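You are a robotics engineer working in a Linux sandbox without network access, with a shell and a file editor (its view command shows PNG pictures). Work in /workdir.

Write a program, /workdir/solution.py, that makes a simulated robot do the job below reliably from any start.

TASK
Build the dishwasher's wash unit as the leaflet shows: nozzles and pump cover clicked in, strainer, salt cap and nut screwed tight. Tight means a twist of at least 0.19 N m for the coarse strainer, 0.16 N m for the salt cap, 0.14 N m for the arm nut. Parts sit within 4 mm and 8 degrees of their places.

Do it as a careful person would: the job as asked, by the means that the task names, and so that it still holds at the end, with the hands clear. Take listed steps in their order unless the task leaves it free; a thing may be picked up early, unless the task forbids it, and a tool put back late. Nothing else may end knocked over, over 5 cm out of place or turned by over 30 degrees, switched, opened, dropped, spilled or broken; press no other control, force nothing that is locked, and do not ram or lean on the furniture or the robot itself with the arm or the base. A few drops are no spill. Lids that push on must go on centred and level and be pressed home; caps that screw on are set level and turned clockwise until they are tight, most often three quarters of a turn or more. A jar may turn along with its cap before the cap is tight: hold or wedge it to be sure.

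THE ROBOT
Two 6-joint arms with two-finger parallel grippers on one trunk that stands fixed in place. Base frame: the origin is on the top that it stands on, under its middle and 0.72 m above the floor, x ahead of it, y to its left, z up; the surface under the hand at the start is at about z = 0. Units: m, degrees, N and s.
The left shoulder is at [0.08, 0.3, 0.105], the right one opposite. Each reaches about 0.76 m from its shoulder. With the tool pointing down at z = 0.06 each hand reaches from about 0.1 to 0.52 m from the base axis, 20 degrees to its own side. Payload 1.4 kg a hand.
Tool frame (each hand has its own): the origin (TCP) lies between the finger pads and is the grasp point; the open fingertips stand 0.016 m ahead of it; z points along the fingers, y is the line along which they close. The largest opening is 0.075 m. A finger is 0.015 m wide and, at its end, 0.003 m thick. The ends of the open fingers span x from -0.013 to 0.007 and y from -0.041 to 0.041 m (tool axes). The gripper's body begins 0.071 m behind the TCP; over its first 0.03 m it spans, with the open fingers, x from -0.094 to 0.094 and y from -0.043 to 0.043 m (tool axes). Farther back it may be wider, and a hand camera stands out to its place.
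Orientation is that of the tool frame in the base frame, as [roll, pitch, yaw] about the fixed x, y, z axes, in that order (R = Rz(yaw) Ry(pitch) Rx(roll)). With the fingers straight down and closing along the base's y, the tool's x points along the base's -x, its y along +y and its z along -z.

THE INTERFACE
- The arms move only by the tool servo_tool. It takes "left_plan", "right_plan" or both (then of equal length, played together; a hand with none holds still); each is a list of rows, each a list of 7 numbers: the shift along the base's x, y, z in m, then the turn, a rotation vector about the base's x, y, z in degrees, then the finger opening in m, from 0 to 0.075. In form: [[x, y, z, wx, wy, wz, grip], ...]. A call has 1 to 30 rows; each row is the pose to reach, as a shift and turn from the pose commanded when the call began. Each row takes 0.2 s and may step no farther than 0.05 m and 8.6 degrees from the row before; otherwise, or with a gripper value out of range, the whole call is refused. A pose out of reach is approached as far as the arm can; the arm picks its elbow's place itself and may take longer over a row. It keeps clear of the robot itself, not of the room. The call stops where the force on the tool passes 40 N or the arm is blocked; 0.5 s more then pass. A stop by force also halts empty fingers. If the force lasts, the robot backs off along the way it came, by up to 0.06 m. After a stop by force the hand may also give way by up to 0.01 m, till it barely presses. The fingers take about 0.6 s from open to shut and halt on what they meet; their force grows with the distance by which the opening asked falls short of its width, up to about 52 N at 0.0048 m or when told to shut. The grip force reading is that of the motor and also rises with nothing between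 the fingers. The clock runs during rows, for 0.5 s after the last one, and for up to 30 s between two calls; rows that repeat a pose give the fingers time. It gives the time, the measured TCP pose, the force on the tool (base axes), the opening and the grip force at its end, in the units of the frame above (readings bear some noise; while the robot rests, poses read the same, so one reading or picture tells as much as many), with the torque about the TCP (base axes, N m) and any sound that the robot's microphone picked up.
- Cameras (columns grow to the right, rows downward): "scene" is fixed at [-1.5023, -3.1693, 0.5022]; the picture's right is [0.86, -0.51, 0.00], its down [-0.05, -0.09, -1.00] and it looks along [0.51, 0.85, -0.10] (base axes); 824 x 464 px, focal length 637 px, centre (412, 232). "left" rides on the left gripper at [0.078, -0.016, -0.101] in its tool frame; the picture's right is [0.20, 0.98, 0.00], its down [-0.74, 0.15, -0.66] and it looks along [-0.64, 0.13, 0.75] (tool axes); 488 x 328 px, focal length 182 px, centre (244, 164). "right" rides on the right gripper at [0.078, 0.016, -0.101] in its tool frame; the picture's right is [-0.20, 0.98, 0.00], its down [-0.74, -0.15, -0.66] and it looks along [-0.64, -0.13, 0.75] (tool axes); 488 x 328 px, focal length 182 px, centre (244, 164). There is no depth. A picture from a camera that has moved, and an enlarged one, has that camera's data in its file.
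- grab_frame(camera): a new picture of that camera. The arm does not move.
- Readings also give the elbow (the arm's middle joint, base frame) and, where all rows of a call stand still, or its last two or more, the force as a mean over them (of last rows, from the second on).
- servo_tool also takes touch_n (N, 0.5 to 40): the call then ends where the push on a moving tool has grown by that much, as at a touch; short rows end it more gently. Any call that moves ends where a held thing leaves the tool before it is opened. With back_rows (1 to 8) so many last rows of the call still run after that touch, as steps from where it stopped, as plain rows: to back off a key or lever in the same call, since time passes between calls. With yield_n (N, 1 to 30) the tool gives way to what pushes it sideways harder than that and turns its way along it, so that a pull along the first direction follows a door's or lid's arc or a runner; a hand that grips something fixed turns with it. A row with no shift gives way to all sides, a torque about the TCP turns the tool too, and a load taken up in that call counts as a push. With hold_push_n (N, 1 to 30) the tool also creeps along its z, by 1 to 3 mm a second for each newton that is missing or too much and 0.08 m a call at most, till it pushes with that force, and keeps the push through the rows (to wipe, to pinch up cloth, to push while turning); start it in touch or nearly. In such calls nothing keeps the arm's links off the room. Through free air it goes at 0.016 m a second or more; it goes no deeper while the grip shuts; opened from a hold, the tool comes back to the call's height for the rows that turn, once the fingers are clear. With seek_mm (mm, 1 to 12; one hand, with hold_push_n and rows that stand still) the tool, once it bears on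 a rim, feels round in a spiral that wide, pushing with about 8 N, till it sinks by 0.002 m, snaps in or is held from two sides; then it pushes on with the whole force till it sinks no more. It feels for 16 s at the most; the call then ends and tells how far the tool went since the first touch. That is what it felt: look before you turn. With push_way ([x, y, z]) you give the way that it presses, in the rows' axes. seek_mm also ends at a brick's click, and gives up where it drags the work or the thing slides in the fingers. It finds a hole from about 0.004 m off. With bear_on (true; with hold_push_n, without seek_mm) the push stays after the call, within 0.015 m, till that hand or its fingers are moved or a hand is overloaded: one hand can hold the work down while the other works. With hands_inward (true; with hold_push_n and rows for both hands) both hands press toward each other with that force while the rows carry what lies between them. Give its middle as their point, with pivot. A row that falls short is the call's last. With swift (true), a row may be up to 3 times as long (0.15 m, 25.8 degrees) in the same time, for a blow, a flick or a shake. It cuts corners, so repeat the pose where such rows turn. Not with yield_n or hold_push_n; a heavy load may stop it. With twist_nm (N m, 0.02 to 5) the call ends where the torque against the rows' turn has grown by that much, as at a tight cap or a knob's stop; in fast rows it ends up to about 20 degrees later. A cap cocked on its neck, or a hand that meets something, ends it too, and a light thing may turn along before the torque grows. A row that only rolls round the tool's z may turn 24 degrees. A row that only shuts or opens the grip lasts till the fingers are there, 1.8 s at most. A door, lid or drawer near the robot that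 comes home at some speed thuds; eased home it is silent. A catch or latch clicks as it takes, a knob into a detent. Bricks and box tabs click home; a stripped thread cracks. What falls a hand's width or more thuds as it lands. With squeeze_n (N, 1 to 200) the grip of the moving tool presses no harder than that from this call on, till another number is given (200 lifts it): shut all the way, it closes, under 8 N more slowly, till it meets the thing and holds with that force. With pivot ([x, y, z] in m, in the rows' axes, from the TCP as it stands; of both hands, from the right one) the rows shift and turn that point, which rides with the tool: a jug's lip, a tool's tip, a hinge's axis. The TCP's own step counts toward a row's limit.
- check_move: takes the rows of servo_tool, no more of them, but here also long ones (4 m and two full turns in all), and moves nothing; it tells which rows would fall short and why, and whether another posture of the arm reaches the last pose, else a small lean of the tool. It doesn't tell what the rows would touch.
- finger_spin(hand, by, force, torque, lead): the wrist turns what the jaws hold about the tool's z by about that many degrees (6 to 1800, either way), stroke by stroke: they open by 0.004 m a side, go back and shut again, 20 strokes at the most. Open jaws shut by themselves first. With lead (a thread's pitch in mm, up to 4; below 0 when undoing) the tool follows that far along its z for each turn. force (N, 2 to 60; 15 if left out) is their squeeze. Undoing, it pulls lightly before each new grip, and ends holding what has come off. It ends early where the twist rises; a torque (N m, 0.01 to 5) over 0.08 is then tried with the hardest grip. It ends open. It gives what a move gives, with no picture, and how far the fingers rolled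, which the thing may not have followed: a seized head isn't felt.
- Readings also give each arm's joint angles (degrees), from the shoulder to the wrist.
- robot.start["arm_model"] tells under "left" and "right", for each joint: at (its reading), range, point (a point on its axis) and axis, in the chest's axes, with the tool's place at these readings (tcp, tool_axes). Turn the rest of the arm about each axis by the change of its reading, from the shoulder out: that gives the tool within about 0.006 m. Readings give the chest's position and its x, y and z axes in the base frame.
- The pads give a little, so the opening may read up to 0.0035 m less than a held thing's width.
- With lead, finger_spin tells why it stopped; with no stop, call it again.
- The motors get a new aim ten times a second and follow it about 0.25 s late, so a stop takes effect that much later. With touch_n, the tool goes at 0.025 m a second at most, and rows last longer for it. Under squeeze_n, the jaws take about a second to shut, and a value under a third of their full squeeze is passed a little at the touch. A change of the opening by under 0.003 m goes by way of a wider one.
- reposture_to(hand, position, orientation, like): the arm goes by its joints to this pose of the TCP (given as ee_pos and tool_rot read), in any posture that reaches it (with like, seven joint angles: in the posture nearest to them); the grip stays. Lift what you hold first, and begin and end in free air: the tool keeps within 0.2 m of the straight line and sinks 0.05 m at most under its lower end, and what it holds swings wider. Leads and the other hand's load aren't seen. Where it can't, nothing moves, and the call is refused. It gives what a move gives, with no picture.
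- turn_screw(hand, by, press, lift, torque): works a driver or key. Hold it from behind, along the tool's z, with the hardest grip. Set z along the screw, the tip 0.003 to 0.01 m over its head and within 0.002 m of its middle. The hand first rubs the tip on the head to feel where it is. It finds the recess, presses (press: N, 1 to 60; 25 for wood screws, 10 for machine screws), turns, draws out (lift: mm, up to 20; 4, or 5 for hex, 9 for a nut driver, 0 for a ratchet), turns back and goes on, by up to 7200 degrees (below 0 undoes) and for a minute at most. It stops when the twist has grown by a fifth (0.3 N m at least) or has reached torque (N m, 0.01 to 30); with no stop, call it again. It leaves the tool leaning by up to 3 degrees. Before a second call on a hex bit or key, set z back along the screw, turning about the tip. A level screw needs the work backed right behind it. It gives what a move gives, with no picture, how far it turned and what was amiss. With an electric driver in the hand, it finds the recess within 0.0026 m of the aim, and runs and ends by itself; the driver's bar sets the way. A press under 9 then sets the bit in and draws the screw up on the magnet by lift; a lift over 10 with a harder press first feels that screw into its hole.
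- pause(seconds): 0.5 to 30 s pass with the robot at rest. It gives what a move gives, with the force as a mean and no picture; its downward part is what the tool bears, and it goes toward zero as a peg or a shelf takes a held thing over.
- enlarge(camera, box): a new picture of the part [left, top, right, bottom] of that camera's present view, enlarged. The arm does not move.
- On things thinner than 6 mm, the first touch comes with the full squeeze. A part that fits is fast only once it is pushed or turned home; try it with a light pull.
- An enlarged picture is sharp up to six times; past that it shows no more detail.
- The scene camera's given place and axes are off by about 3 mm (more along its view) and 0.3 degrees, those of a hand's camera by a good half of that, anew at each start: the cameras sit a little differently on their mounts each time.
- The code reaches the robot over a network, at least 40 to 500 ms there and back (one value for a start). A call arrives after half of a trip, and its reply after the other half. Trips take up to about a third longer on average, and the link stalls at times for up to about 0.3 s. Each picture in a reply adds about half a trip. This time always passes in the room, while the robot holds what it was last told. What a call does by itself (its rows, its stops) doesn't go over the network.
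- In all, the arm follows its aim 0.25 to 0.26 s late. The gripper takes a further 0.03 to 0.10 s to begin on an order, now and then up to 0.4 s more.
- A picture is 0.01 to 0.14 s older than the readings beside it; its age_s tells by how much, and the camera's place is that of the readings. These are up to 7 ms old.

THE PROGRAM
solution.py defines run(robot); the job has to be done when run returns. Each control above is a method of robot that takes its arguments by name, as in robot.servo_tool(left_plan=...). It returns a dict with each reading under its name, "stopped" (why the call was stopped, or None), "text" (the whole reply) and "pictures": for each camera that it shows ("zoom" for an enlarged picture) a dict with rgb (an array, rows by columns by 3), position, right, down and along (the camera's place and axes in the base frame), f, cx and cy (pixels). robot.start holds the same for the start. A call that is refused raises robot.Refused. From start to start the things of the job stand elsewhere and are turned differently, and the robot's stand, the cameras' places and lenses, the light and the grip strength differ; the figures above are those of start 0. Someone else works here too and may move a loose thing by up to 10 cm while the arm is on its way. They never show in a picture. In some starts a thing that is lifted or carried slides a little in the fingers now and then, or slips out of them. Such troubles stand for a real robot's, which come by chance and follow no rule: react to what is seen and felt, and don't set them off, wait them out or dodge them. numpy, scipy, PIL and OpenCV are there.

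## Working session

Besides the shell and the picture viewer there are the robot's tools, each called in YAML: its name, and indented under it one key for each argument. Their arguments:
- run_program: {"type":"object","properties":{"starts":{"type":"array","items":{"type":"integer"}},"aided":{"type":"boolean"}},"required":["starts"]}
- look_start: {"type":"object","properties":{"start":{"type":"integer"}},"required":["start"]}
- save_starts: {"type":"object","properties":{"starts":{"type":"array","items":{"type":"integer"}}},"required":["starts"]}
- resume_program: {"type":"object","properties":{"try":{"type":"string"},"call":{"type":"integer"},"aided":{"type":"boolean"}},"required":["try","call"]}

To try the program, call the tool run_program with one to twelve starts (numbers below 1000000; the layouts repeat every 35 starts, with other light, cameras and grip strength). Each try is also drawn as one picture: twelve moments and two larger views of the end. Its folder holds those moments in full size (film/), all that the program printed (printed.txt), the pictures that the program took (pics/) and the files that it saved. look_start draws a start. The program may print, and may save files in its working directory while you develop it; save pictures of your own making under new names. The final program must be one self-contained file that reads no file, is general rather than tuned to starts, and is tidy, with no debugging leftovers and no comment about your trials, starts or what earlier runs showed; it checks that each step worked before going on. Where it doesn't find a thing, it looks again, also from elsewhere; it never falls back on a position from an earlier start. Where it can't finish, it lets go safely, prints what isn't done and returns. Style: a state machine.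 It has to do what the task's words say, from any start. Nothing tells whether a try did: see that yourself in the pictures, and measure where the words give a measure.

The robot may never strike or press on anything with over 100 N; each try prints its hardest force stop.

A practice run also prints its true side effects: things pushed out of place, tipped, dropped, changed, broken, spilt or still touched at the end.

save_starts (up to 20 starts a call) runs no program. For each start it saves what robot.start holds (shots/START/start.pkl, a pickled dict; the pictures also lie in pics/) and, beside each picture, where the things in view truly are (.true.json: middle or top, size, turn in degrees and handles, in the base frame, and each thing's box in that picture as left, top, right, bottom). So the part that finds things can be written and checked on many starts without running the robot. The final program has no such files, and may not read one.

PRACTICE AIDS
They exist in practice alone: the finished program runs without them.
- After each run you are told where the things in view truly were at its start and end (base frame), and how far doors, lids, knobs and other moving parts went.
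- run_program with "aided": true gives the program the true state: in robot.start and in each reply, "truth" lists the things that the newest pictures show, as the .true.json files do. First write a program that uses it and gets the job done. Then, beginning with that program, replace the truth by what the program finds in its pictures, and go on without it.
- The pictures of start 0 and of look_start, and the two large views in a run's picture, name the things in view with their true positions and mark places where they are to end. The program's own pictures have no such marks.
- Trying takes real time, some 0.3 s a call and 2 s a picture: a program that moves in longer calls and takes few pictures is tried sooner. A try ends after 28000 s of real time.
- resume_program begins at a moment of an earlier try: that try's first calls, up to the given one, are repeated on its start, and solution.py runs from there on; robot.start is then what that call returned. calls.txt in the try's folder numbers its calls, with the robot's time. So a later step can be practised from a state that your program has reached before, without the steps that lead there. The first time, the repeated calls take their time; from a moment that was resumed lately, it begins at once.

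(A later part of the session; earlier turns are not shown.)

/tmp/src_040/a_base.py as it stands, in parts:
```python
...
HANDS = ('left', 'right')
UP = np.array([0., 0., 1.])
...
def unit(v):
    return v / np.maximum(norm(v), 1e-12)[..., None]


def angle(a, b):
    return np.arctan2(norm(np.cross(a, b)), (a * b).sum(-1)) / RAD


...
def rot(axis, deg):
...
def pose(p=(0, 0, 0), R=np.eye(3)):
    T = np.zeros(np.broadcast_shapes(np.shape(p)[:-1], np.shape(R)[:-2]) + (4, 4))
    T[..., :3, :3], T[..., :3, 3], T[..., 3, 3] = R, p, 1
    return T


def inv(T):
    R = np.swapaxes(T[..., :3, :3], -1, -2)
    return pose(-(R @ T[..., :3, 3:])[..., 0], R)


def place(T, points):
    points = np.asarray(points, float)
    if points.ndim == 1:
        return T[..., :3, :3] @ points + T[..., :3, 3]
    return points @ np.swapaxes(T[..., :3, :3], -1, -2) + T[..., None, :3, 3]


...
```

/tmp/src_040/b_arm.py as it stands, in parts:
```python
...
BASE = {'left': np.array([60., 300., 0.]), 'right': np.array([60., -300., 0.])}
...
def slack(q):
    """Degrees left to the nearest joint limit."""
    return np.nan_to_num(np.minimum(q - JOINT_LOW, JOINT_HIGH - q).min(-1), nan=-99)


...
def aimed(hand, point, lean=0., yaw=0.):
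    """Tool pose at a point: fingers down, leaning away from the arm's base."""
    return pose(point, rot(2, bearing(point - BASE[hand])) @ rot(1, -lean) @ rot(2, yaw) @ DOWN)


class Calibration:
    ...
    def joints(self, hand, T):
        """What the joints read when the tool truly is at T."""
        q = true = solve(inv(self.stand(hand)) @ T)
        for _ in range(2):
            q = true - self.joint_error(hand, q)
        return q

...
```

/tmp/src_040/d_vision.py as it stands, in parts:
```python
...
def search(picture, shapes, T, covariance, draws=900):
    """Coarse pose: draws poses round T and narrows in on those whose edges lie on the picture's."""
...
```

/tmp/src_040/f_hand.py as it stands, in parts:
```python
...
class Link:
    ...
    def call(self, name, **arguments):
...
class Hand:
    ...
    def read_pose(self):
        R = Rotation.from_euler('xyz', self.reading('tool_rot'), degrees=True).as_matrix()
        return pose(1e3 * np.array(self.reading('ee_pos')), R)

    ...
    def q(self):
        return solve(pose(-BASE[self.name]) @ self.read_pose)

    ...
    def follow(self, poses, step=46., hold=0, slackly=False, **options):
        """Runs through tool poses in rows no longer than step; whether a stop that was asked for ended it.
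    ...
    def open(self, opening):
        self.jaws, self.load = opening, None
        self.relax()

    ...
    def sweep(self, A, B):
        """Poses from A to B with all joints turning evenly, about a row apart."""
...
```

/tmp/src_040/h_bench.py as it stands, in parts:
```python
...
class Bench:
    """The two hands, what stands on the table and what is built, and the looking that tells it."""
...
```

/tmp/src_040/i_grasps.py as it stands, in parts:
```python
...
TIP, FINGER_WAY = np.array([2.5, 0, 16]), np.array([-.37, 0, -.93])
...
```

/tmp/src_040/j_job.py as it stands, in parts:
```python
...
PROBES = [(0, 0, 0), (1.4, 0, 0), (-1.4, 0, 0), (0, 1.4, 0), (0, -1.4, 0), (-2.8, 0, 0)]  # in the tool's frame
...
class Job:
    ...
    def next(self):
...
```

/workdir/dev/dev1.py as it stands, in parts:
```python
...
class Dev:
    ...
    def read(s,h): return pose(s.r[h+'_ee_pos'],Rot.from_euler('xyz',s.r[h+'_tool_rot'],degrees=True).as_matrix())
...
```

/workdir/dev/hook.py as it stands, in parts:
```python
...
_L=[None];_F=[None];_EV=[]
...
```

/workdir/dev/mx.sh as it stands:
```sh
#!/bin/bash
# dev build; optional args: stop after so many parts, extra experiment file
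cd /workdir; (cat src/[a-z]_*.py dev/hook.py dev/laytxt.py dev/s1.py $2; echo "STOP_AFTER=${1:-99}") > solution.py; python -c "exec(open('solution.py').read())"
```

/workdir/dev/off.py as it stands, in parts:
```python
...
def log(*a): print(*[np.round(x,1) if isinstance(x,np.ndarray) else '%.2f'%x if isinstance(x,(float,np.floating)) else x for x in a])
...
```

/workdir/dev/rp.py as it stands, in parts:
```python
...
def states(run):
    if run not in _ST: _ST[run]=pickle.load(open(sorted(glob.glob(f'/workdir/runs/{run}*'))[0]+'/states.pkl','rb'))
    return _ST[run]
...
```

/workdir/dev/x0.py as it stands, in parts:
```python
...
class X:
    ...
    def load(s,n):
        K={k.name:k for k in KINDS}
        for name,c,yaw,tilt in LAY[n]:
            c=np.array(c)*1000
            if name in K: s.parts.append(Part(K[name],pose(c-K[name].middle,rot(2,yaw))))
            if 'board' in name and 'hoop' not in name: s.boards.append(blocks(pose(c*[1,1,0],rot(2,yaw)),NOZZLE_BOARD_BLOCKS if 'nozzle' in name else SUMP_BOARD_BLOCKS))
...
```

View /workdir/pics/a.png

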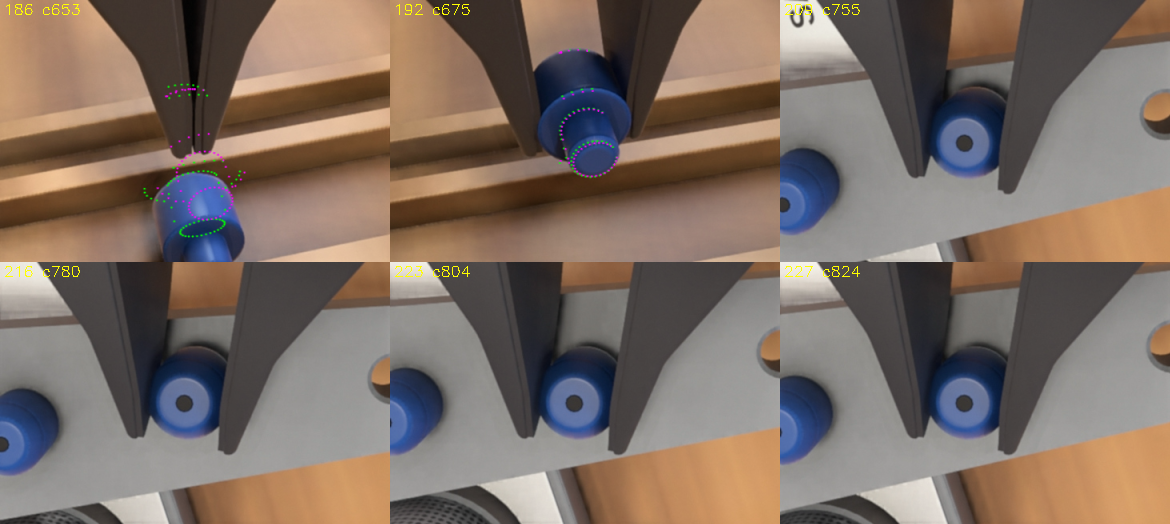

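```bash
cd /workdir; W=140 dev/lg 040_start19 560 1050 "settle|^[0-9|]* (sight|==|plate|seat|press|lower|near|close|inspect|shut|carry| # servo_tool  heard: snap)" | grep -v -E "held 0\.[789]" | cut -d' ' -f1- | awk '{print}' | head -100
```

```text
564|935 check arm nut 0.74 [-0.8  0.7 -2. ] tilt 0.8 TRUE [216. -50. 121.] y-85 t0
564|935 plan spray nozzle right cost 0.5 lean 15 hole 48 rest None at [ 435.6 -458.4   31.4]
567|950 recheck 0.76 [ 10.5  -2.9 -11.5] tilt 0 TRUE [ 456. -458.   19.] y133 t0
567|950 plan spray nozzle right cost 0.4 lean 10 hole -86 rest None at [ 303.4 -243.    11.2]
570|961 recheck 0.81 [ 1.9  2.  -0.5] tilt 0 TRUE [ 316. -239.   11.] y31 t0
590|986 unclicked -86 31.91 -0.00 tips 15.7 TRUE [132. -66. 112.] y90 t2 seat [121.7 -69.7  98.6]
591|989 BACK OFF spray nozzle 1 118.82 0.30
601|1001 eased [1.4 0.8] 98.88 F -2.00 tips 15.7 probe 1
606|1004 check spray nozzle 0.79 [ 0.3  0.3 -0.9] tilt 1.2 TRUE [132. -71. 109.] y89 t2
606|1004 plan spray nozzle right cost 0.7 lean -10 hole 48 rest None at [ 271.5 -543.4   11.1]
609|1016 recheck 0.73 [-2.9  5.8  2.1] tilt 0 TRUE [ 281. -536.   11.] y-117 t0
613|1021   strain right [-1.4  5.  -6.7] 1.73 F [0.1 0.2 3.3]
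630|1043 unclicked 48 29.82 -0.00 tips 14.6 TRUE [260. -33. 115.] y173 t3 seat [251.4 -39.7  98.9]
631|1046 BACK OFF spray nozzle 1 118.30 0.50
643|1060 unclicked 48 29.81 -0.00 tips 14.6 TRUE [260. -30. 114.] y172 t3 seat [249.6 -36.1  98.6]
644|1063 BACK OFF spray nozzle 2 118.46 -0.20
656|1077 eased [-0.8  1.5] 99.03 F -0.90 tips 14.6 probe 2
661|1080 check spray nozzle 0.69 [ 0.3 -0.4 -0.7] tilt 2.0 TRUE [260. -30. 109.] y172 t3
661|1080 plan spray nozzle right cost 0.4 lean 10 hole -48 rest None at [ 262.7 -320.5   11.1]
664|1089 recheck 0.75 [ 1.7  0.3 -2.6] tilt 0 TRUE [ 274. -317.   11.] y-108 t0
685|1119 eased [0.6 0.2] 97.00 F -1.60 tips 13.5 probe 0
690|1121 check spray nozzle 0.78 [ 0.3  1.3 -1.5] tilt 1.2 TRUE [172. -72. 109.] y21 t1
690|1121 plan spray nozzle right cost 1.0 lean -15 hole 86 rest None at [ 414.3 -570.9   11.1]
693|1132 recheck 0.62 [-3.4  2.9  1.6] tilt 0 TRUE [ 423. -565.   11.] y177 t0
697|1137   strain right [-0.6  1.7 -9. ] 1.06 F [-4.5  1.2  3.2]
698|1139   strain right [ 0.9  4.  -8.8] 1.23 F [ 0.9 -0.5  3. ]
715|1163 eased [-1.5  1.7] 98.25 F 0.00 tips 19.6 probe 0
720|1166 check spray nozzle 0.61 [-0.2 -0.2 -0.3] tilt 1.4 TRUE [292. -11. 109.] y52 t2
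720|1166 plan spray nozzle right cost 0.7 lean 20 hole 124 rest None at [ 423.5 -538.5   11.5]
723|1174 recheck 0.00 [-0.7 -3.1  1.5] tilt 6 TRUE [ 456. -458.   19.] y133 t0
723|1174 TROUBLE the spray nozzle is not where it was 0.00
728|1181 plan spray nozzle right cost 0.7 lean 10 hole -124 rest None at [ 446.1 -461.3   20. ]
731|1187 recheck 0.77 [-0.4  1.1  0.2] tilt 0 TRUE [ 456. -458.   19.] y133 t0
749|1212 unclicked -124 30.87 -0.00 tips 14.7 TRUE [ 105. -106.  108.] y-130 t2 seat [  95.2 -107.5   98. ]
750|1215 BACK OFF spray nozzle 1 117.98 -0.70
763|1228 eased [ 1.  -0.2] 97.15 F -1.10 tips 14.7 probe 1
768|1231 check spray nozzle 0.82 [ 0.5  0.9 -0.9] tilt 1.1 TRUE [ 102. -100.  109.] y-131 t1
768|1231 plan spray nozzle right cost 14.2 lean 120 hole 124 rest [ 309.7 -270.7   11.2] at [ 362.3 -584.8    8.6]
771|1251 recheck 0.63 [0.2 0.1 1.3] tilt 92 TRUE [ 372. -582.    8.] y-133 t90
777|1259 held 0.48 0.52 [-0.7  0.2 -0.3  0.  -2.8  0. ]
780|1266 held 0.55 0.64 [-0.8  0.2 -2.   1.1  3.1  0. ]
783|1270 set down [ 0.6 -0.5  0.2] F 5.60
786|1274 plan spray nozzle right cost 9.3 lean -98 hole 124 rest [ 314.3 -251.2   11.2] at [ 308.7 -260.8    9.7]
789|1294 recheck 0.73 [ 3.6 -0.5 -3.6] tilt 91 TRUE [ 324. -259.    8.] y10 t90
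792|1299   strain right [ 1.6  1.4 -8. ] 0.20 F [-1.6 -3.4  7.7]
793|1300   strain right [  1.7   1.5 -11.1] 0.39 F [ 0.2 -3.1 10.6]
794|1302   strain right [ 5.4  1.9 -9.7] 0.98 F [-3.5 -3.5 10.2]
796|1303 held 0.20 0.77 [ 0.8 -0.5  6.2  5.3 -2.5  0. ]
805|1317 set down [ 1.   1.3 -2.6] F 1.70
808|1321 plan spray nozzle right cost 9.4 lean -98 hole 124 rest [ 314.3 -251.2   11.2] at [ 309.4 -259.1    7.1]
811|1337 recheck 0.69 [ 0.3  1.1 -1.1] tilt 91 TRUE [ 321. -256.    7.] y142 t90
827|1356 set down [ 0.3  0.  -2.8] F 1.80
830|1360 plan spray nozzle right cost 9.4 lean -98 hole 124 rest [ 314.3 -251.2   11.2] at [ 308.5 -259.5    6.9]
832|1360 recheck 0.71 [ 0.5  0.6 -0.8] tilt 91 TRUE [ 320. -257.    8.] y144 t90
846|1390 set down [-0.1  0.1 -2.8] F 2.80
849|1394 plan spray nozzle right cost 9.5 lean -98 hole 124 rest [ 314.3 -251.2   11.2] at [ 307.9 -260.3    6.7]
851|1394 recheck 0.71 [-0.4  0.1 -0.4] tilt 91 TRUE [ 318. -258.    8.] y142 t90
866|1426 set down [ 1.   0.5 -2.8] F 4.40
869|1430 plan spray nozzle right cost 9.5 lean -98 hole 124 rest [ 314.3 -251.2   11.2] at [ 309.3 -259.9    6.7]
871|1430 recheck 0.71 [-0.2  1.2 -0.4] tilt 91 TRUE [ 320. -257.    8.] y144 t90
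886|1461 set down [ 1.7  0.7 -2.8] F 3.00
889|1465 plan spray nozzle right cost 9.4 lean -98 hole 124 rest [ 314.3 -251.2   11.2] at [ 309.4 -260.2    6.8]
892|1478 recheck 0.72 [ 0.6  1.2 -0.3] tilt 91 TRUE [ 321. -257.    8.] y144 t90
907|1497 set down [ 0.  -0.4 -2.8] F 1.70
910|1501 plan spray nozzle right cost 9.5 lean -98 hole 124 rest [ 314.3 -251.2   11.2] at [ 308.1 -260.5    6.5]
912|1501 recheck 0.68 [0.4 1.2 0. ] tilt 91 TRUE [ 319. -257.    8.] y144 t90
928|1533 set down [-0.2  0.4 -2.8] F 3.00
931|1538 plan spray nozzle right cost 9.4 lean -98 hole 124 rest [ 314.3 -251.2   11.2] at [ 308.  -260.4    6.8]
933|1538 recheck 0.68 [-0.2  0.6 -0.2] tilt 91 TRUE [ 319. -258.    8.] y144 t90
948|1571 set down [ 1.2  0.5 -2.7] F 4.70
951|1575 plan spray nozzle right cost 9.5 lean -98 hole 124 rest [ 314.3 -251.2   11.2] at [ 309.4 -260.     6.6]
953|1575 recheck 0.69 [ 0.1  1.  -0.1] tilt 91 TRUE [ 320. -257.    7.] y144 t90
967|1606 set down [-0.4 -0.3 -3. ] F 4.50
970|1610 plan spray nozzle right cost 9.5 lean -98 hole 124 rest [ 314.3 -251.2   11.2] at [ 307.6 -260.7    6.7]
973|1626 recheck 0.69 [ 0.2  0.4 -0.7] tilt 91 TRUE [ 319. -259.    7.] y142 t90
987|1644 set down [ 0.5  0.6 -2.8] F 5.10
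990|1648 plan spray nozzle right cost 9.4 lean -98 hole 124 rest [ 314.3 -251.2   11.2] at [ 308.5 -259.7    6.8]
992|1648 recheck 0.68 [ 0.   1.1 -0.3] tilt 91 TRUE [ 320. -257.    8.] y144 t90
1006|1679 set down [ 0.2  0.5 -3.2] F 2.90
1009|1683 plan spray nozzle right cost 9.6 lean -98 hole 124 rest [ 314.3 -251.2   11.2] at [ 308.8 -260.4    6.3]
1011|1683 recheck 0.71 [-0.1  1.1  0.3] tilt 91 TRUE [ 320. -258.    8.] y144 t90
1024|1711 set down [ 0.8  0.5 -3. ] F 4.20
1027|1715 plan spray nozzle right cost 9.5 lean -98 hole 124 rest [ 314.3 -251.2   11.2] at [ 309.2 -260.4    6.6]
1029|1715 recheck 0.72 [-0.6  1.4 -0.6] tilt 91 TRUE [ 320. -257.    7.] y144 t90
1043|1743 set down [-0.2 -0.  -2.8] F 3.60
```

```bash
cd /workdir; X="settle|^[0-9|]* (sight|==|plate|seat|press|lower|near|close|inspect|shut|carry|eased|check s|check d|  strain| # servo_tool  heard: snap)"; W=140 dev/lg 040_start16 660 960 "$X" | grep -v -E "held 0\.[89]" | head -50; echo; W=140 dev/lg 040_start24 640 800 "$X" | grep -v -E "held 0\.[89]|unclicked" | head -20
```

```text
660|1112 held 0.75 0.75 [ 0.  -0.3  0.4 -0.2  2.   0. ]
663|1118 held 0.79 0.79 [ 0.4  0.1  0.2 -0.1  1.3 -0. ]
667|1124 set down [ 0.3  0.2 -1.2] F 3.40
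670|1128 plan spray nozzle right cost 9.8 lean 112 hole 124 rest [113.5 -78.5  11.2] at [ 436.1 -196.1    9. ]
673|1152 recheck 0.60 [ 5.3  0.8 -1.3] tilt 89 TRUE [ 442. -208.   11.] y94 t0 old
680|1161 held 0.62 0.55 [-0.9 -0.3  0.5  0.3 -0.2 -0. ]
683|1166 held 0.50 0.57 [-2.5  0.2 -4.5  2.1  5.   0. ]
686|1172 set down [-0.5  0.4  0.6] F 5.30
689|1176 plan spray nozzle left cost 4.5 lean -55 hole 124 rest None at [115.8 -67.4  10.2]
692|1188 arrived off [ 5.6 -0.1  2.3] [1.1, -0.3, 1.0]
693|1188 recheck 0.51 [-0.5 -1.5 -3.9] tilt 89 TRUE [268.  23. 109.] y54 t2 old
700|1197 held 0.77 0.77 [ 0.6  0.3  0.8  1.  -0.1 -0. ]
705|1204 held 0.66 0.67 [-0.2  0.1 -0.5 -0.1  0.6  0. ]
717|1221 unclicked 124 25.40 0.00 tips 18.1 TRUE [253.  58. 109.] y94 t2 old seat [233.3  91.9  98.3]
718|1225 BACK OFF spray nozzle 1 107.87 -3.00
722|1226 held 0.61 0.65 [-0.1  0.1 -0.3  0.1  0.2 -0. ]
737|1248 unclicked 124 25.70 0.00 tips 18.4 TRUE [253.  58. 109.] y94 t2 old seat [230.5  89.2 105.8]
738|1252 BACK OFF spray nozzle 2 100.85 -5.10
744|1256 TROUBLE check failed spray nozzle 0.52 [ 0.3 -0.6  1.6] 2.45
744|1256 plan spray nozzle right cost 0.8 lean 25 hole 124 rest None at [226.6  88.7 110.1]
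748|1270 recheck 0.71 [ 1.5  1.5 -0.9] tilt 0 TRUE [253.  58. 109.] y94 t2 old
763|1288 plan drive nozzle right cost 0.5 lean 10 hole -162 rest None at [ 200.6 -369.5   11.1]
766|1300 recheck 0.82 [-2.3  2.5  0.5] tilt 0 TRUE [ 210. -366.   11.] y8 t0 old
786|1328 unclicked -162 31.05 -0.00 tips 14.9 TRUE [ 222. -275.   11.] y108 t180 old seat [ 348.9 -169.2   98. ]
787|1331 BACK OFF drive nozzle 1 109.05 -3.60
794|1336  # servo_tool  heard: pop
796|1339 BACK OFF drive nozzle 2 119.74 -0.60
814|1358 plan drive nozzle right cost 16.9 lean -135 hole 162 rest [121.6 -77.2  11.2] at [ 210.3 -275.8   11.1]
817|1378 recheck 0.59 [ 0.2 -1.  -0.7] tilt 180 TRUE [ 222. -275.   11.] y108 t180 old
825|1390 held 0.60 0.60 [ 2.2  0.3 -0.8  0.5  1.8  0. ]
828|1396 set down [-0.4  2.4  0.9] F 4.20
831|1400 plan drive nozzle right cost 9.3 lean 120 hole 162 rest [113.5 -78.5  11.2] at [115.2 -65.   10.2]
834|1428 recheck 0.54 [ 2.3 -1.2 -1.7] tilt 93 TRUE [124. -66.   8.] y31 t90
840|1436 held 0.48 0.64 [ 2.8 -0.3  4.6 -1.7 -6.6  0. ]
843|1440 held 0.62 0.60 [-0.5  0.1 -1.   0.5  0.2  0. ]
848|1447 set down [ 0.4  0.5 -2.5] F 4.60
851|1451 plan drive nozzle left cost 11.3 lean -60 hole 162 rest None at [116.1 -67.1   7.1]
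855|1469 recheck 0.39 [-3.3 -7.2  0.1] tilt 87 TRUE [121. -73.   8.] y-14 t90
855|1469 plan drive nozzle left cost 3.8 lean -50 hole 162 rest None at [112.8 -74.3   7.2]
858|1473 recheck 0.42 [-0.5 -2.3 -1. ] tilt 91 TRUE [121. -73.   8.] y-14 t90
865|1482 held 0.73 0.74 [ 0.9  0.7 -0.3  0.   2.3 -0. ]
870|1491 held 0.72 0.73 [ 0.2 -0.1  0.7  0.4 -0.1 -0. ]
881|1508 unclicked 162 26.17 -0.00 tips 17.3 TRUE [217. 121. 106.] y101 t2 seat [211.5 123.   97. ]
882|1512 BACK OFF drive nozzle 1 115.36 -0.30
885|1512 held 0.72 0.73 [ 0.  -0.   0.2  0.1  0.1 -0. ]
898|1532 unclicked 162 25.99 -0.00 tips 17.1 TRUE [220. 120. 104.] y102 t3 seat [215.1 123.3  97.1]
899|1535 BACK OFF drive nozzle 2 115.53 -0.60
902|1535 held 0.71 0.71 [ 0.1 -0.   0.3 -0.  -0.3 -0. ]
906|1538 held 0.74 0.75 [-0.   0.  -0.1  0.1  0.3 -0. ]
917|1554 unclicked 162 25.75 -0.00 tips 16.8 TRUE [235. 132.  96.] y102 t1 seat [230.6 130.9  97.4]

663|935 plan spray nozzle right cost 1.2 lean 10 hole -124 rest None at [ 300.7 -580.1   11.3]
666|942 recheck 0.70 [-4.7  4.7  1.6] tilt 0 TRUE [ 316. -572.   11.] y-70 t0 old
689|964 plan drive nozzle right cost 0.8 lean 25 hole 162 rest None at [ 529.  -276.    11.7]
692|972 recheck 0.77 [-4.3 -3.   1. ] tilt 0 TRUE [ 543. -274.   11.] y-59 t0
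700|980 held 0.73 0.74 [ 1.7 -0.   2.1  0.3  0.7 -0. ]
721|1006 BACK OFF drive nozzle 1 117.59 -0.80
739|1026 BACK OFF drive nozzle 2 118.90 -1.00
756|1047 BACK OFF drive nozzle 3 119.18 -0.70
778|1069 BACK OFF drive nozzle 4 118.56 -1.40
795|1084 plan drive nozzle right cost 1.0 lean 15 hole -162 rest None at [ 481.4 -410.8   11.4]
798|1091 recheck 0.66 [-8.2 -0.4  2.2] tilt 0 TRUE [ 493. -405.   11.] y-168 t0
```

```bash
cd /workdir; cat > /tmp/n.py <<'E'
import glob,re,pickle,numpy as np
exec(open('/workdir/dev/off.py').read())
for d in sorted(glob.glob('/workdir/runs/040_*')):
    S=pickle.load(open(d+'/states.pkl','rb'));L=open(d+'/log.txt').read().split('\n');out=[]
    for i,(n,s) in enumerate(S):
        if n=='INSERT' and len(s['built'])>=11:
            h=s['hand'];H=s['hands'][h];t=s['task'];c0=s['calls']
            c1=next((s2['calls'] for n2,s2 in S[i+1:] if n2 not in('PRESS',)),9999)
            T=s['job']['seat']@inv(H['held']);lean=angle(T[:3,2],-UP)*np.sign(inv(H['held'])[0,2])
            ls=[l for l in L if l and '|' in l and c0<int(l.split('|')[0])<=c1]
            near=[l for l in ls if ' near ' in l];snap=any('snap' in l for l in ls)
            lo=[l for l in ls if ' lower ' in l]
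            v=lambda l:np.r_[[float(x) for x in re.search(r'\[([^\]]*)\]',l)[1].split()],0]
            fl=lambda u:np.array([unit(T[:3,0]*[1,1,0])@u,unit(T[:3,1]*[1,1,0])@u])
            if near and lo:
                pr=np.array(PROBES[s['job']['probes']][:2])
                tip=place(inv(H['held']),TIP)[2]
                out.append((d[-2:],HANDS[h][0],t[5],lean,s['job']['probes'],pr+fl(v(near[0])),pr+fl((v(near[0])+v(lo[0]))/2),snap,tip,c0))
    for o in out:
        if abs(o[3])<45: print('%s %s %4d %3.0f p%d (%4.1f %4.1f) (%4.1f %4.1f) %s tip %.0f c%d'%(*o[:5],*o[5],*o[6],'IN ' if o[7] else 'out',o[8],o[9]))
E
python /tmp/n.py > /tmp/n.txt; awk '{print $2, $NF=="", $0}' /tmp/n.txt | sort -s -k1,1 | cut -d' ' -f3- | awk '{k=($0~/ out /)?"*":""; print k $0}' | sed 's/  */ /g' | paste - - | cut -c1-150
```

```text
t1 l 124 31 p0 (-0.0 -0.1) (-0.6 0.0) IN tip 16 c1022	t0 r 124 11 p0 ( 1.2 -0.1) (-0.2 -0.1) IN tip 15 c534
t0 r 86 10 p0 ( 0.6 0.1) (-0.0 -0.2) IN tip 14 c564	*t0 r 48 16 p0 (-0.1 -0.2) (-0.6 -0.4) out tip 15 c591
t0 r 48 16 p1 ( 1.0 0.3) ( 0.3 -0.3) IN tip 15 c605	t0 r -48 20 p0 (-0.7 -0.3) (-0.7 -0.9) IN tip 14 c630
t0 r -86 30 p0 ( 0.0 0.2) (-0.6 -0.2) IN tip 16 c659	t0 r -124 42 p0 (-0.1 0.3) (-0.3 -0.2) IN tip 16 c689
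*t0 r 162 15 p0 (-0.4 -0.2) (-0.0 0.1) out tip 13 c721	*t0 r 162 15 p1 ( 1.2 -0.1) ( 0.8 0.1) out tip 13 c741
t0 r 162 15 p2 (-1.3 -0.0) (-1.1 -0.4) IN tip 13 c755	*t0 r -162 36 p0 (-0.4 -1.1) (-0.2 -1.1) out tip 14 c784
t0 r -162 36 p1 ( 0.5 0.1) ( 0.0 0.3) IN tip 14 c802	t1 r -124 20 p0 (-0.1 0.2) (-0.4 0.0) IN tip 13 c551
t1 r -86 21 p0 ( 0.1 -0.4) (-0.2 0.0) IN tip 13 c581	t1 r -48 36 p0 ( 0.1 0.4) (-0.8 0.6) IN tip 12 c608
t1 r 48 10 p0 ( 0.4 -0.1) (-0.3 -0.2) IN tip 14 c633	t1 r 86 11 p0 ( 0.3 0.4) (-0.5 0.1) IN tip 11 c713
16 r -124 15 p0 ( 0.2 -0.4) ( 0.2 -0.4) IN tip 13 c517	16 r -86 10 p0 (-0.1 0.1) (-0.4 -0.1) IN tip 14 c544
16 r -48 -15 p0 ( 0.3 -0.4) ( 0.6 -0.1) IN tip 17 c573	16 r 48 -11 p0 ( 0.5 0.3) ( 0.2 -0.3) IN tip 15 c601
16 r 86 -16 p0 ( 0.1 -0.0) ( 0.5 -0.2) IN tip 14 c632	16 r -162 11 p0 (-0.4 0.1) (-0.3 -0.1) IN tip 15 c776
16 r -162 11 p2 (-1.5 -0.8) (-2.0 -0.4) IN tip 15 c799	*19 r -86 11 p0 ( 0.9 -0.1) (-0.4 0.0) out tip 16 c580
19 r -86 11 p1 ( 1.3 0.1) ( 0.7 -0.2) IN tip 16 c594	*19 r 48 -11 p0 ( 0.1 -0.5) ( 1.2 -0.2) out tip 15 c622
*19 r 48 -11 p1 ( 1.7 0.4) ( 1.4 0.9) out tip 15 c634	19 r 48 -11 p2 (-1.7 -0.3) (-1.6 -0.0) IN tip 15 c647
19 r -48 11 p0 (-1.1 -1.0) (-0.7 -0.8) IN tip 13 c676	19 r 86 -17 p0 (-0.3 -0.5) (-0.4 -0.1) IN tip 20 c706
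*19 r -124 10 p0 ( 0.1 0.2) (-0.7 0.1) out tip 15 c742	19 r -124 10 p1 ( 1.0 -0.6) ( 0.3 -0.5) IN tip 15 c757
24 r 86 31 p0 ( 0.6 0.0) (-0.5 0.4) IN tip 15 c528	24 r 124 20 p0 (-0.6 -0.1) (-0.8 -0.1) IN tip 13 c557
24 r 48 11 p0 ( 0.1 0.4) (-0.4 0.3) IN tip 14 c583	*24 r -48 11 p0 (-0.6 0.1) (-1.0 0.4) out tip 14 c612
24 r -48 10 p1 ( 1.2 0.2) ( 0.4 -0.4) IN tip 14 c624	24 r -86 6 p0 (-0.1 0.2) (-0.1 0.1) IN tip 16 c651
24 r -124 10 p0 ( 0.4 0.2) ( 0.0 -0.0) IN tip 11 c676	*24 r 162 26 p0 ( 0.3 1.2) (-0.1 1.3) out tip 15 c705
*24 r 162 26 p1 ( 1.5 0.3) ( 0.4 0.2) out tip 15 c724	*24 r 162 27 p2 (-1.4 0.4) (-1.6 0.2) out tip 15 c742
*24 r 162 27 p3 ( 0.2 0.9) (-0.4 1.0) out tip 15 c763	24 r 162 28 p4 (-0.1 -1.7) (-0.5 -0.8) IN tip 15 c781
24 r -162 14 p0 (-0.1 -0.5) (-0.2 -0.3) IN tip 14 c812	*34 r 86 -15 p0 ( 0.4 0.2) ( 0.2 0.7) out tip 14 c524
34 r 86 -15 p1 ( 1.2 0.3) ( 1.8 0.4) IN tip 13 c541	34 r 86 17 p1 ( 1.9 -0.4) ( 1.1 0.1) IN tip 14 c576
34 r 124 20 p0 ( 0.3 0.5) (-0.5 0.0) IN tip 14 c603	34 r 48 15 p0 ( 0.4 0.2) ( 0.4 0.6) IN tip 16 c629
34 r -86 11 p0 ( 0.2 -0.1) (-0.1 -0.3) IN tip 15 c656	34 r -48 16 p0 ( 0.1 0.2) (-0.2 0.0) IN tip 16 c682
34 r 162 21 p0 ( 0.2 -0.7) (-0.2 -0.5) IN tip 16 c746	34 r -162 20 p0 ( 0.2 0.3) (-0.3 -0.3) IN tip 13 c775
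t7 r -86 25 p0 ( 0.4 -0.4) (-0.4 -0.4) IN tip 14 c539	*t7 r 86 20 p0 ( 0.3 -0.7) (-0.5 -0.4) out tip 14 c569
t7 r 86 20 p1 ( 1.3 0.5) ( 0.6 0.2) IN tip 14 c584	t7 r 124 21 p0 ( 0.4 0.3) (-0.2 -0.2) IN tip 15 c626
t7 r 48 15 p0 (-0.5 0.3) (-0.5 0.3) IN tip 15 c655	t7 r -48 20 p0 ( 0.5 0.2) (-0.4 -0.2) IN tip 14 c685
*t7 r -162 20 p0 (-0.1 -0.2) (-0.2 -0.2) out tip 13 c809	*t7 r -162 21 p1 ( 1.8 0.1) ( 1.4 0.3) out tip 13 c828
*t7 r -162 21 p2 (-0.9 -0.2) (-1.1 -0.2) out tip 13 c845	t7 r -162 21 p3 (-0.3 2.1) ( 0.0 1.5) IN tip 13 c864
t7 r 162 31 p0 (-0.4 0.3) (-0.6 0.2) IN tip 15 c898	
```

```bash
cd /workdir; X="settle|^[0-9|]* (sight|==|plate|seat|close|inspect|shut|carry)"; W=110 dev/lg 040_start16 778 797 "$X"; echo; W=110 dev/lg 040_start34 543 575 "$X"; echo;  W=110 dev/lg 040_start16 899 925 "$X"
```

```text
778|1316 near [0.3 0.2] 107.90 F 0.80
779|1318 lower 100.30 [ 0.3 -0.2] 101.54 F 1.30 
780|1320 press [0.5 0.1] 98.97 F 4.50
781|1321 press [1.1 0.6] 97.46 F 5.30
782|1323 press [2.  1.5] 95.89 F 9.00
783|1324 press [2.7 1.6] 94.61 F 10.70
784|1326 press [3.6 1.5] 93.03 F 14.00
785|1328 press [4.5 2. ] 91.43 F 17.80
786|1328 unclicked -162 31.05 -0.00 tips 14.9 TRUE [ 222. -275.   11.] y108 t180 old seat [ 348.9 -169.2   98.
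787|1331  # servo_tool  heard: snap
787|1331 BACK OFF drive nozzle 1 109.05 -3.60
788|1332   strain right [ 0.3 -1.7 15.2] 2.29 F [ 1.   1.1 -7.4]
791|1332 held 0.85 0.85 [ 0.3 -0.1 -0.3 -0.  -0.7 -0. ]
792|1334   strain right [ 3.1 -2.3 15.7] 2.95 F [-2.5  0.4 -9.6]
793|1335   strain right [ 5.8 -2.8 15.2] 3.54 F [-1.1  1.2 -7.8]
794|1336  # servo_tool  heard: pop
794|1336   strain right [ 1.9 -2.9  8.2] 2.52 F [ 0.3  0.5 -0.7]
795|1338 near [ 1.6 -1.4] 117.19 F 1.40
796|1339 BACK OFF drive nozzle 2 119.74 -0.60

543|913 near [ 0.3 -0.1] 107.72 F 0.80
544|915 lower 100.30 [0.4 1. ] 103.22 F 0.80 
545|916 press [1.  3.1] 102.10 F 3.60
546|918 press [1.  4.3] 100.78 F 4.80
547|920 press [1.3 4.1] 100.11 F 8.20
548|921 press [1.  4.7] 99.49 F 9.80
549|923 press [1.1 5.1] 99.01 F 12.30
550|924 press [1.4 5.3] 98.61 F 15.40
551|924 unclicked 86 28.28 -0.00 tips 13.5 TRUE [294. -79. 111.] y121 t3 seat [301.8 -87.8  98.8]
552|928  # servo_tool  heard: snap
552|928 BACK OFF spray nozzle 2 104.82 -6.00
558|932 check spray nozzle 0.71 [-0.1 -0.4 -0.9] tilt 1.2 TRUE [295. -87. 110.] y120 t2
558|932 TROUBLE check failed spray nozzle 0.71 [-0.1 -0.4 -0.9] 1.18
558|932 plan spray nozzle right cost 0.9 lean 15 hole 86 rest None at [303.  -89.6 108.9]
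561|940 recheck 0.64 [ 2.   1.2 -0.9] tilt 0 TRUE [295. -87. 110.] y120 t2
566|948 press [0.1 0.4] 93.39 F 1.80
567|949 press [-0.1  1. ] 91.51 F 6.50
568|951 press [0.2 1.5] 90.63 F 8.20
569|952 press [0.5 1.4] 90.12 F 11.40
570|954 press [0.9 0.8] 89.71 F 14.90
571|954 unclicked 86 32.09 -0.00 tips 16.0 TRUE [295. -86. 104.] y120 t1 seat [305.1 -88.5  98.9]
572|957  # servo_tool  heard: pop
572|957 BACK OFF spray nozzle 1 110.39 -1.70

899|1535 BACK OFF drive nozzle 2 115.53 -0.60
902|1535 held 0.71 0.71 [ 0.1 -0.   0.3 -0.  -0.3 -0. ]
906|1538 held 0.74 0.75 [-0.   0.  -0.1  0.1  0.3 -0. ]
908|1542 near [0.3 0.4] 108.38 F 0.40
909|1544 lower 100.30 [-0.1 -0.7] 101.84 F 1.00 
910|1545 press [-0.4 -1.1] 97.95 F 3.60
911|1547 press [-0.6 -1.8] 95.80 F 4.40
912|1548 press [-0.1 -1.6] 93.83 F 6.30
913|1550 press [-0.2 -1.6] 91.23 F 8.60
914|1551 press [ 0.4 -1.4] 87.00 F 9.70
915|1553 press [ 0.8 -1.3] 85.75 F 12.70
916|1554 press [ 1.  -1.5] 83.94 F 16.30
917|1554 unclicked 162 25.75 -0.00 tips 16.8 TRUE [235. 132.  96.] y102 t1 seat [230.6 130.9  97.4]
918|1558 BACK OFF drive nozzle 3 110.32 -4.60
924|1562 check drive nozzle 0.62 [ 0.  -0.3  1.1] tilt 2.2 TRUE [232. 130. 111.] y102 t2
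924|1562 TROUBLE check failed drive nozzle 0.62 [ 0.  -0.3  1.1] 2.17
924|1562 plan drive nozzle right cost 0.8 lean 25 hole 162 rest None at [227.4 128.7 109.4]
```

```bash
cd /workdir; X="^[0-9|]* (==|plate|inspect)|sight [lr]"; W=110 dev/lg 040_start7 160 190 "$X|settle"; echo; W=110 dev/lg 040_start19 133 160 "$X|settle"; echo;  W=110 dev/lg 040_start16 120 138 "$X"; echo; W=110 dev/lg 040_start34 104 120 "$X";  W=110 dev/lg 040_start34 692 708 "$X"
```

```text
161|230 seat 0.85 [0.7 1.1 0.1] yaw 0.0
162|230 held 0.70 0.67 [-0.2  0.1  0.1  0.3  0.1  0. ]
162|230 sight [ 42.3  66.3 -61.8]
165|234 near [ 0.2 -0.1] 36.77 F -0.30
166|236 lower 29.60 [ 0.3 -2.1] 36.13 F 4.50 
167|241   strain left [ -0.5   2.4 -12. ] 1.14 F [ 0.3 -1.2  6. ]
167|241 lower 29.60 [ 1.  -1.6] 35.80 F 6.00 wiggled
168|243 BACK OFF salt cap 1 48.56 -0.10
170|243 seat 0.84 [0.4 0.8 0.2] yaw 0.0
171|243 held 0.61 0.65 [-0.   0.  -0.   0.2 -0.2 -0. ]
171|243 sight [ 42.3  66.4 -61.6]
175|248 near [-0.2 -0.6] 38.11 F 0.20
176|249 lower 29.60 [ 0.4 -1.6] 35.62 F 3.60 
177|254   strain left [ -1.4   1.2 -11.1] 1.04 F [-0.2  0.1  5. ]
177|254 lower 29.60 [ 1.2 -0.8] 35.16 F 5.00 wiggled
178|256 BACK OFF salt cap 2 48.42 -0.50
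180|256 seat 0.84 [-0.1  0.4  0.3] yaw 0.0
181|256 held 0.66 0.67 [-0.1  0.   0.1 -0.1  0.1 -0. ]
181|256 sight [ 42.9  66.7 -60.9]
185|261 near [ 0.9 -0.9] 37.86 F 0.40
186|262 lower 29.60 [ 0.4 -0. ] 34.77 F 0.90 
187|267 lower 29.60 [-0.5 -0.5] 27.60 F 0.80 wiggled
188|270 stroke 89.97 False False [-0.5 -3.   2.2] T 0.02 F 0.90 TRUE [325.  -2.  38.] y114 t0
190|273 screwing left 2.66 393.75 228.75 lean 0

134|240 seat 0.81 [-0.7 -1.2 -0.4] yaw 0.0
135|240 held 0.80 0.80 [-0.9  0.2  0.1  0.2 -0.2  0. ]
135|240 sight [ 11.5 -42.  -90. ]
139|246 near [0.5 0.8] 39.93 F -1.00
140|248 lower 31 [1.7 2.3] 37.67 F 4.50 
141|253   strain right [ -0.2  -1.9 -12.4] 1.80 F [-0.5 -1.7  8.5]
141|253 lower 31 [1.2 2.4] 37.19 F 8.50 wiggled
142|255 BACK OFF pump impeller 1 49.28 -0.60
144|255 seat 0.83 [-0.9 -0.4 -0.1] yaw 0.0
145|255 held 0.80 0.80 [-0.1  0.1  0.2 -0.3 -0.2 -0. ]
145|255 sight [ 11.7 -38.9 -91.4]
148|260 near [-0.4  0.7] 38.81 F 0.00
149|261 lower 31 [0.9 1.3] 37.77 F 3.90 
150|266   strain right [  1.2  -2.8 -13.3] 1.98 F [-1.2 -2.7  8. ]
150|266 lower 31 [0.  2.3] 37.24 F 8.00 wiggled
151|268 BACK OFF pump impeller 2 48.55 -0.10
153|268 seat 0.81 [-0.7 -0.2  0. ] yaw 0.0
154|268 held 0.82 0.82 [-0.   0.1 -0.  -0.1 -0.1 -0. ]
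154|268 sight [ 14.4 -40.7 -90.2]
158|274 near [0.7 0.8] 40.82 F -0.30
159|276 lower 31 [-0.1  0.8] 33.17 F 0.20 
160|278 lower 20.40 [-0.2  0.8] 21.79 F 1.80 

122|211 seat 0.79 [-0.2 -0.4 -0.1] yaw 0.0
123|211 check pump impeller 0.62 [-0.1  0.3 -0.8] tilt 1.4 TRUE [ 294. -112.   36.] y-100 t0
123|211 plan check valve left cost 0.2 lean 20 hole 0 rest None at [396.1 293.   22.9]
126|221 recheck 0.52 [ 6.2  0.3 -1.4] tilt 0 TRUE [399. 293.  23.] y-13 t0
128|225 close [-0.3  0.8  0.3] F 0.20
129|226 shut 22.30 39.20
129|226 TROUBLE GRIP the fingers missed the check valve
132|230 plan check valve left cost 0.4 lean 15 hole 0 rest None at [402.3 293.4  21.5]
135|235 recheck 0.55 [-1.3 -0.1  0.8] tilt 0 TRUE [399. 293.  23.] y-13 t0
137|238 close [ 0.6 -0.2  0.3] F 0.60
138|240 shut 10.70 38.90

104|200 seat 0.88 [-0.6 -0.3  0.3] yaw 0.0
105|200 check mesh sleeve 0.71 [ 0.1 -0.   0.2] tilt 0.3 TRUE [ 120. -116.   42.] y23 t0
105|200 plan pump impeller left cost 4.2 lean 45 hole 0 rest None at [564.5 261.4  19.8]
108|208 recheck 0.70 [ 0.6 -2.6  1.7] tilt 28 TRUE [550. 265.  20.] y-161 t28
111|213   settle [ 0.2  0.6 -1.6]
112|214   settle [-0.9  0.2 -4.4]
112|214 close [-0.9  0.2 -4.4] F -0.20
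112|214 TROUBLE GRIP the fingers met something on their way down
113|215 plan pump impeller left cost 7.9 lean 50 hole 0 rest None at [565.2 258.8  21.5]
116|223 recheck 0.57 [-0.6 -0.4  0.4] tilt 28 TRUE [550. 265.  20.] y-161 t28
118|226   settle [ 1.5 -0.2  3.1]
120|229   settle [-0.9  1.  -2.6]
693|1119 seat 0.94 [-0.3 -2.6 -0.5] yaw 16.2
694|1119 check spray nozzle 0.80 [ 0.6  0.3 -0.9] tilt 0.5 TRUE [161. -97. 109.] y-83 t1
694|1119 plan spray nozzle right cost 20.0 lean -45 hole -124 rest None at [ 569.  -282.2    7.6]
697|1128 recheck 0.56 [-0.1 -0.5  0.2] tilt 89 TRUE [ 561. -276.    7.] y45 t90
699|1132   strain right [ -3.9  -0.3 -11.8] 1.58 F [-1.5 -0.4  2.6]
700|1133   strain right [ -8.4  -0.2 -19.7] 3.11 F [-0.7  0.4  4.4]
700|1133   settle [ 4.3 -0.1  8. ]
701|1134   strain right [-11.8  -0.2 -23.8] 4.04 F [-1.6  0.6  4.2]
701|1134   settle [ 3.2 -0.   4.1]
701|1134 close [ 3.2 -0.   4.1] F 4.20
701|1134 TROUBLE GRIP the fingers met something on their way down
702|1136 plan spray nozzle right cost 26.5 lean -45 hole -124 rest None at [ 568.9 -282.7    7.8]
705|1146 recheck 0.57 [ 0.2 -0.6 -0.2] tilt 89 TRUE [ 561. -276.    7.] y45 t90
708|1150   settle [ 0.3 -0.4  2.6]
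```

```bash
cd /workdir; cat > dev/xq.py <<'E'
def run(robot):
    b=Bench(robot);H=b.hands[1];_L[0]=b.link
    for r,lean in (520,45),(480,15),(330,10):
        T=aimed('right',BASE['right']+rot(2,20)@[r,0,150 if r>500 else 110],lean)
        H.follow(H.sweep(H.tool,pose(30*UP)@T) if slack(b.calibration.joints('right',(pose(30*UP)@T)[None]))[0]>0 else H.sweep(H.tool,T),hold=2)
        print('q',H.q.round());O=H.read_pose;o=O[:3,3].copy();u=unit((o-BASE['right'])*[1,1,0])
        for d,rows,hold in ((0,-15),1,0),((0,-15),3,0),((0,3),1,0),((0,3),1,0),((0,-3),1,0),((0,-3),1,0),((2,0),1,0),((-2,0),1,0),((0,2),1,2),((0,-2),1,2):
            s=u*d[0]+UP*d[1];p0=H.read_pose[:3,3];out=[]
            b.link.call('servo_tool',right_plan=[[*(s*min(1,(i+1)/rows)/1e3),0,0,0,.075] for i in range(rows+hold)])
            for k in range(3):
                e=H.read_pose[:3,3]-p0;out.append('(%.1f %.1f)'%(e@u,e[2]))
                if k<2: b.link.call('pause',seconds=.5)
            print(d,rows,hold,*out)
E
dev/mx.sh 99 dev/xq.py
```

```text
(no output)
```

run_program:
  starts: [2]
  aided: true

```text
start 2: the program ran to its end; ended at 97 s after 93 calls; force stops 0; side effects: none; picture: runs/041_start2/film.png
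truly, at the start (base frame, m): sump plate middle [0.235, 0.007, 0.062], turned -156.0 degrees; mesh sleeve middle [0.461, 0.459, 0.02], turned -70.0 degrees; arm pillar middle [0.333, 0.333, 0.039], turned 95.0 degrees; bearing ring middle [0.467, -0.317, 0.02], turned -88.0 degrees; wash arm middle [0.495, -0.02, 0.019], turned -87.0 degrees; thrust washer middle [0.47, -0.407, 0.018], turned -88.0 degrees; pump cover middle [0.497, 0.271, 0.025], turned 76.0 degrees; coarse strainer middle [0.426, 0.37, 0.038], turned -13.0 degrees; salt cap middle [0.312, 0.494, 0.011], turned -32.0 degrees; arm nut middle [0.584, -0.372, 0.016], turned -180.0 degrees; spray nozzle middle [0.409, -0.466, 0.011], turned 63.0 degrees; drive nozzle middle [0.309, -0.278, 0.011], turned -68.0 degrees; spray nozzle middle [0.292, -0.468, 0.011], turned -91.0 degrees; drive nozzle middle [0.484, -0.259, 0.011], turned -131.0 degrees; sump board middle [0.38, 0.285, 0.012], turned -90.0 degrees; nozzle board middle [0.448, -0.363, 0.01], turned -88.0 degrees
truly, at the end (base frame, m): sump plate middle [0.235, 0.007, 0.062], turned -156.0 degrees; mesh sleeve middle [0.461, 0.459, 0.02], turned -70.0 degrees; arm pillar middle [0.333, 0.333, 0.039], turned 95.0 degrees; bearing ring middle [0.467, -0.317, 0.02], turned -88.0 degrees; wash arm middle [0.495, -0.02, 0.019], turned -87.0 degrees; thrust washer middle [0.47, -0.407, 0.018], turned -88.0 degrees; pump cover middle [0.497, 0.271, 0.025], turned 76.0 degrees; coarse strainer middle [0.426, 0.37, 0.038], turned -13.0 degrees; salt cap middle [0.312, 0.494, 0.011], turned -32.0 degrees; arm nut middle [0.584, -0.372, 0.016], turned -180.0 degrees; spray nozzle middle [0.541, -0.435, 0.019], turned -41.0 degrees; drive nozzle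 middle [0.309, -0.278, 0.011], turned -68.0 degrees; sump board middle [0.38, 0.285, 0.012], turned -90.0 degrees; nozzle board middle [0.448, -0.363, 0.01], turned -88.0 degrees; arm rest middle [0.495, -0.02, 0.006], turned -87.0 degrees; dishwasher spares carton middle [0.705, 0.39, 0.045], turned -94.0 degrees
q [20. 25. 69. 39.  0. -0.]
(0, -15) 1 0 (0.4 -15.9) (0.5 -16.5) (0.5 -16.5)
(0, -15) 3 0 (-1.2 -14.0) (-1.3 -13.9) (-1.3 -14.0)
(0, 3) 1 0 (-0.9 1.0) (-0.9 1.0) (-0.9 1.0)
(0, 3) 1 0 (-0.1 2.8) (-0.0 2.9) (-0.0 2.9)
(0, -3) 1 0 (0.8 -0.5) (0.8 -0.6) (0.8 -0.6)
(0, -3) 1 0 (-1.0 -3.2) (-1.3 -2.9) (-1.3 -2.9)
(2, 0) 1 0 (0.3 0.4) (0.3 0.4) (0.4 0.4)
(-2, 0) 1 0 (0.0 -0.1) (0.0 -0.1) (0.0 -0.2)
(0, 2) 1 2 (-0.5 0.2) (-0.5 0.3) (-0.5 0.3)
(0, -2) 1 2 (0.5 -0.3) (0.4 -0.3) (0.4 -0.3)
q [20. 48. 37. 78.  0. -0.]
(0, -15) 1 0 (-0.6 -21.4) (-0.6 -20.5) (-0.6 -20.4)
(0, -15) 3 0 (-0.2 -12.9) (-0.2 -13.1) (-0.3 -13.1)
(0, 3) 1 0 (-0.6 1.0) (-0.6 1.0) (-0.5 1.1)
(0, 3) 1 0 (1.3 8.5) (1.3 8.6) (1.3 8.6)
(0, -3) 1 0 (0.1 -5.0) (0.1 -4.8) (0.1 -4.8)
(0, -3) 1 0 (-0.5 -4.4) (-0.5 -4.3) (-0.5 -4.3)
(2, 0) 1 0 (2.0 4.9) (1.9 5.0) (1.9 5.0)
(-2, 0) 1 0 (-2.2 -4.5) (-2.3 -4.6) (-2.3 -4.6)
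(0, 2) 1 2 (-0.5 1.3) (-0.5 1.3) (-0.5 1.4)
(0, -2) 1 2 (1.7 0.0) (1.6 0.0) (1.6 0.0)
q [20. 13. 84. 72.  0. -0.]
(0, -15) 1 0 (0.3 -15.7) (0.3 -15.7) (0.3 -15.7)
(0, -15) 3 0 (-0.9 -15.8) (-1.0 -15.8) (-1.0 -15.8)
(0, 3) 1 0 (-1.2 1.0) (-1.1 0.8) (-1.1 0.9)
(0, 3) 1 0 (0.1 3.2) (0.2 3.0) (0.2 3.0)
(0, -3) 1 0 (0.5 -1.6) (0.5 -1.5) (0.5 -1.5)
(0, -3) 1 0 (0.2 -2.2) (0.2 -2.2) (0.2 -2.2)
(2, 0) 1 0 (0.2 -0.2) (0.2 -0.1) (0.2 -0.1)
(-2, 0) 1 0 (-0.4 -0.4) (-0.4 -0.4) (-0.4 -0.4)
(0, 2) 1 2 (-0.5 0.7) (-0.5 0.7) (-0.5 0.7)
(0, -2) 1 2 (0.1 0.0) (0.1 0.0) (0.1 0.0)
```

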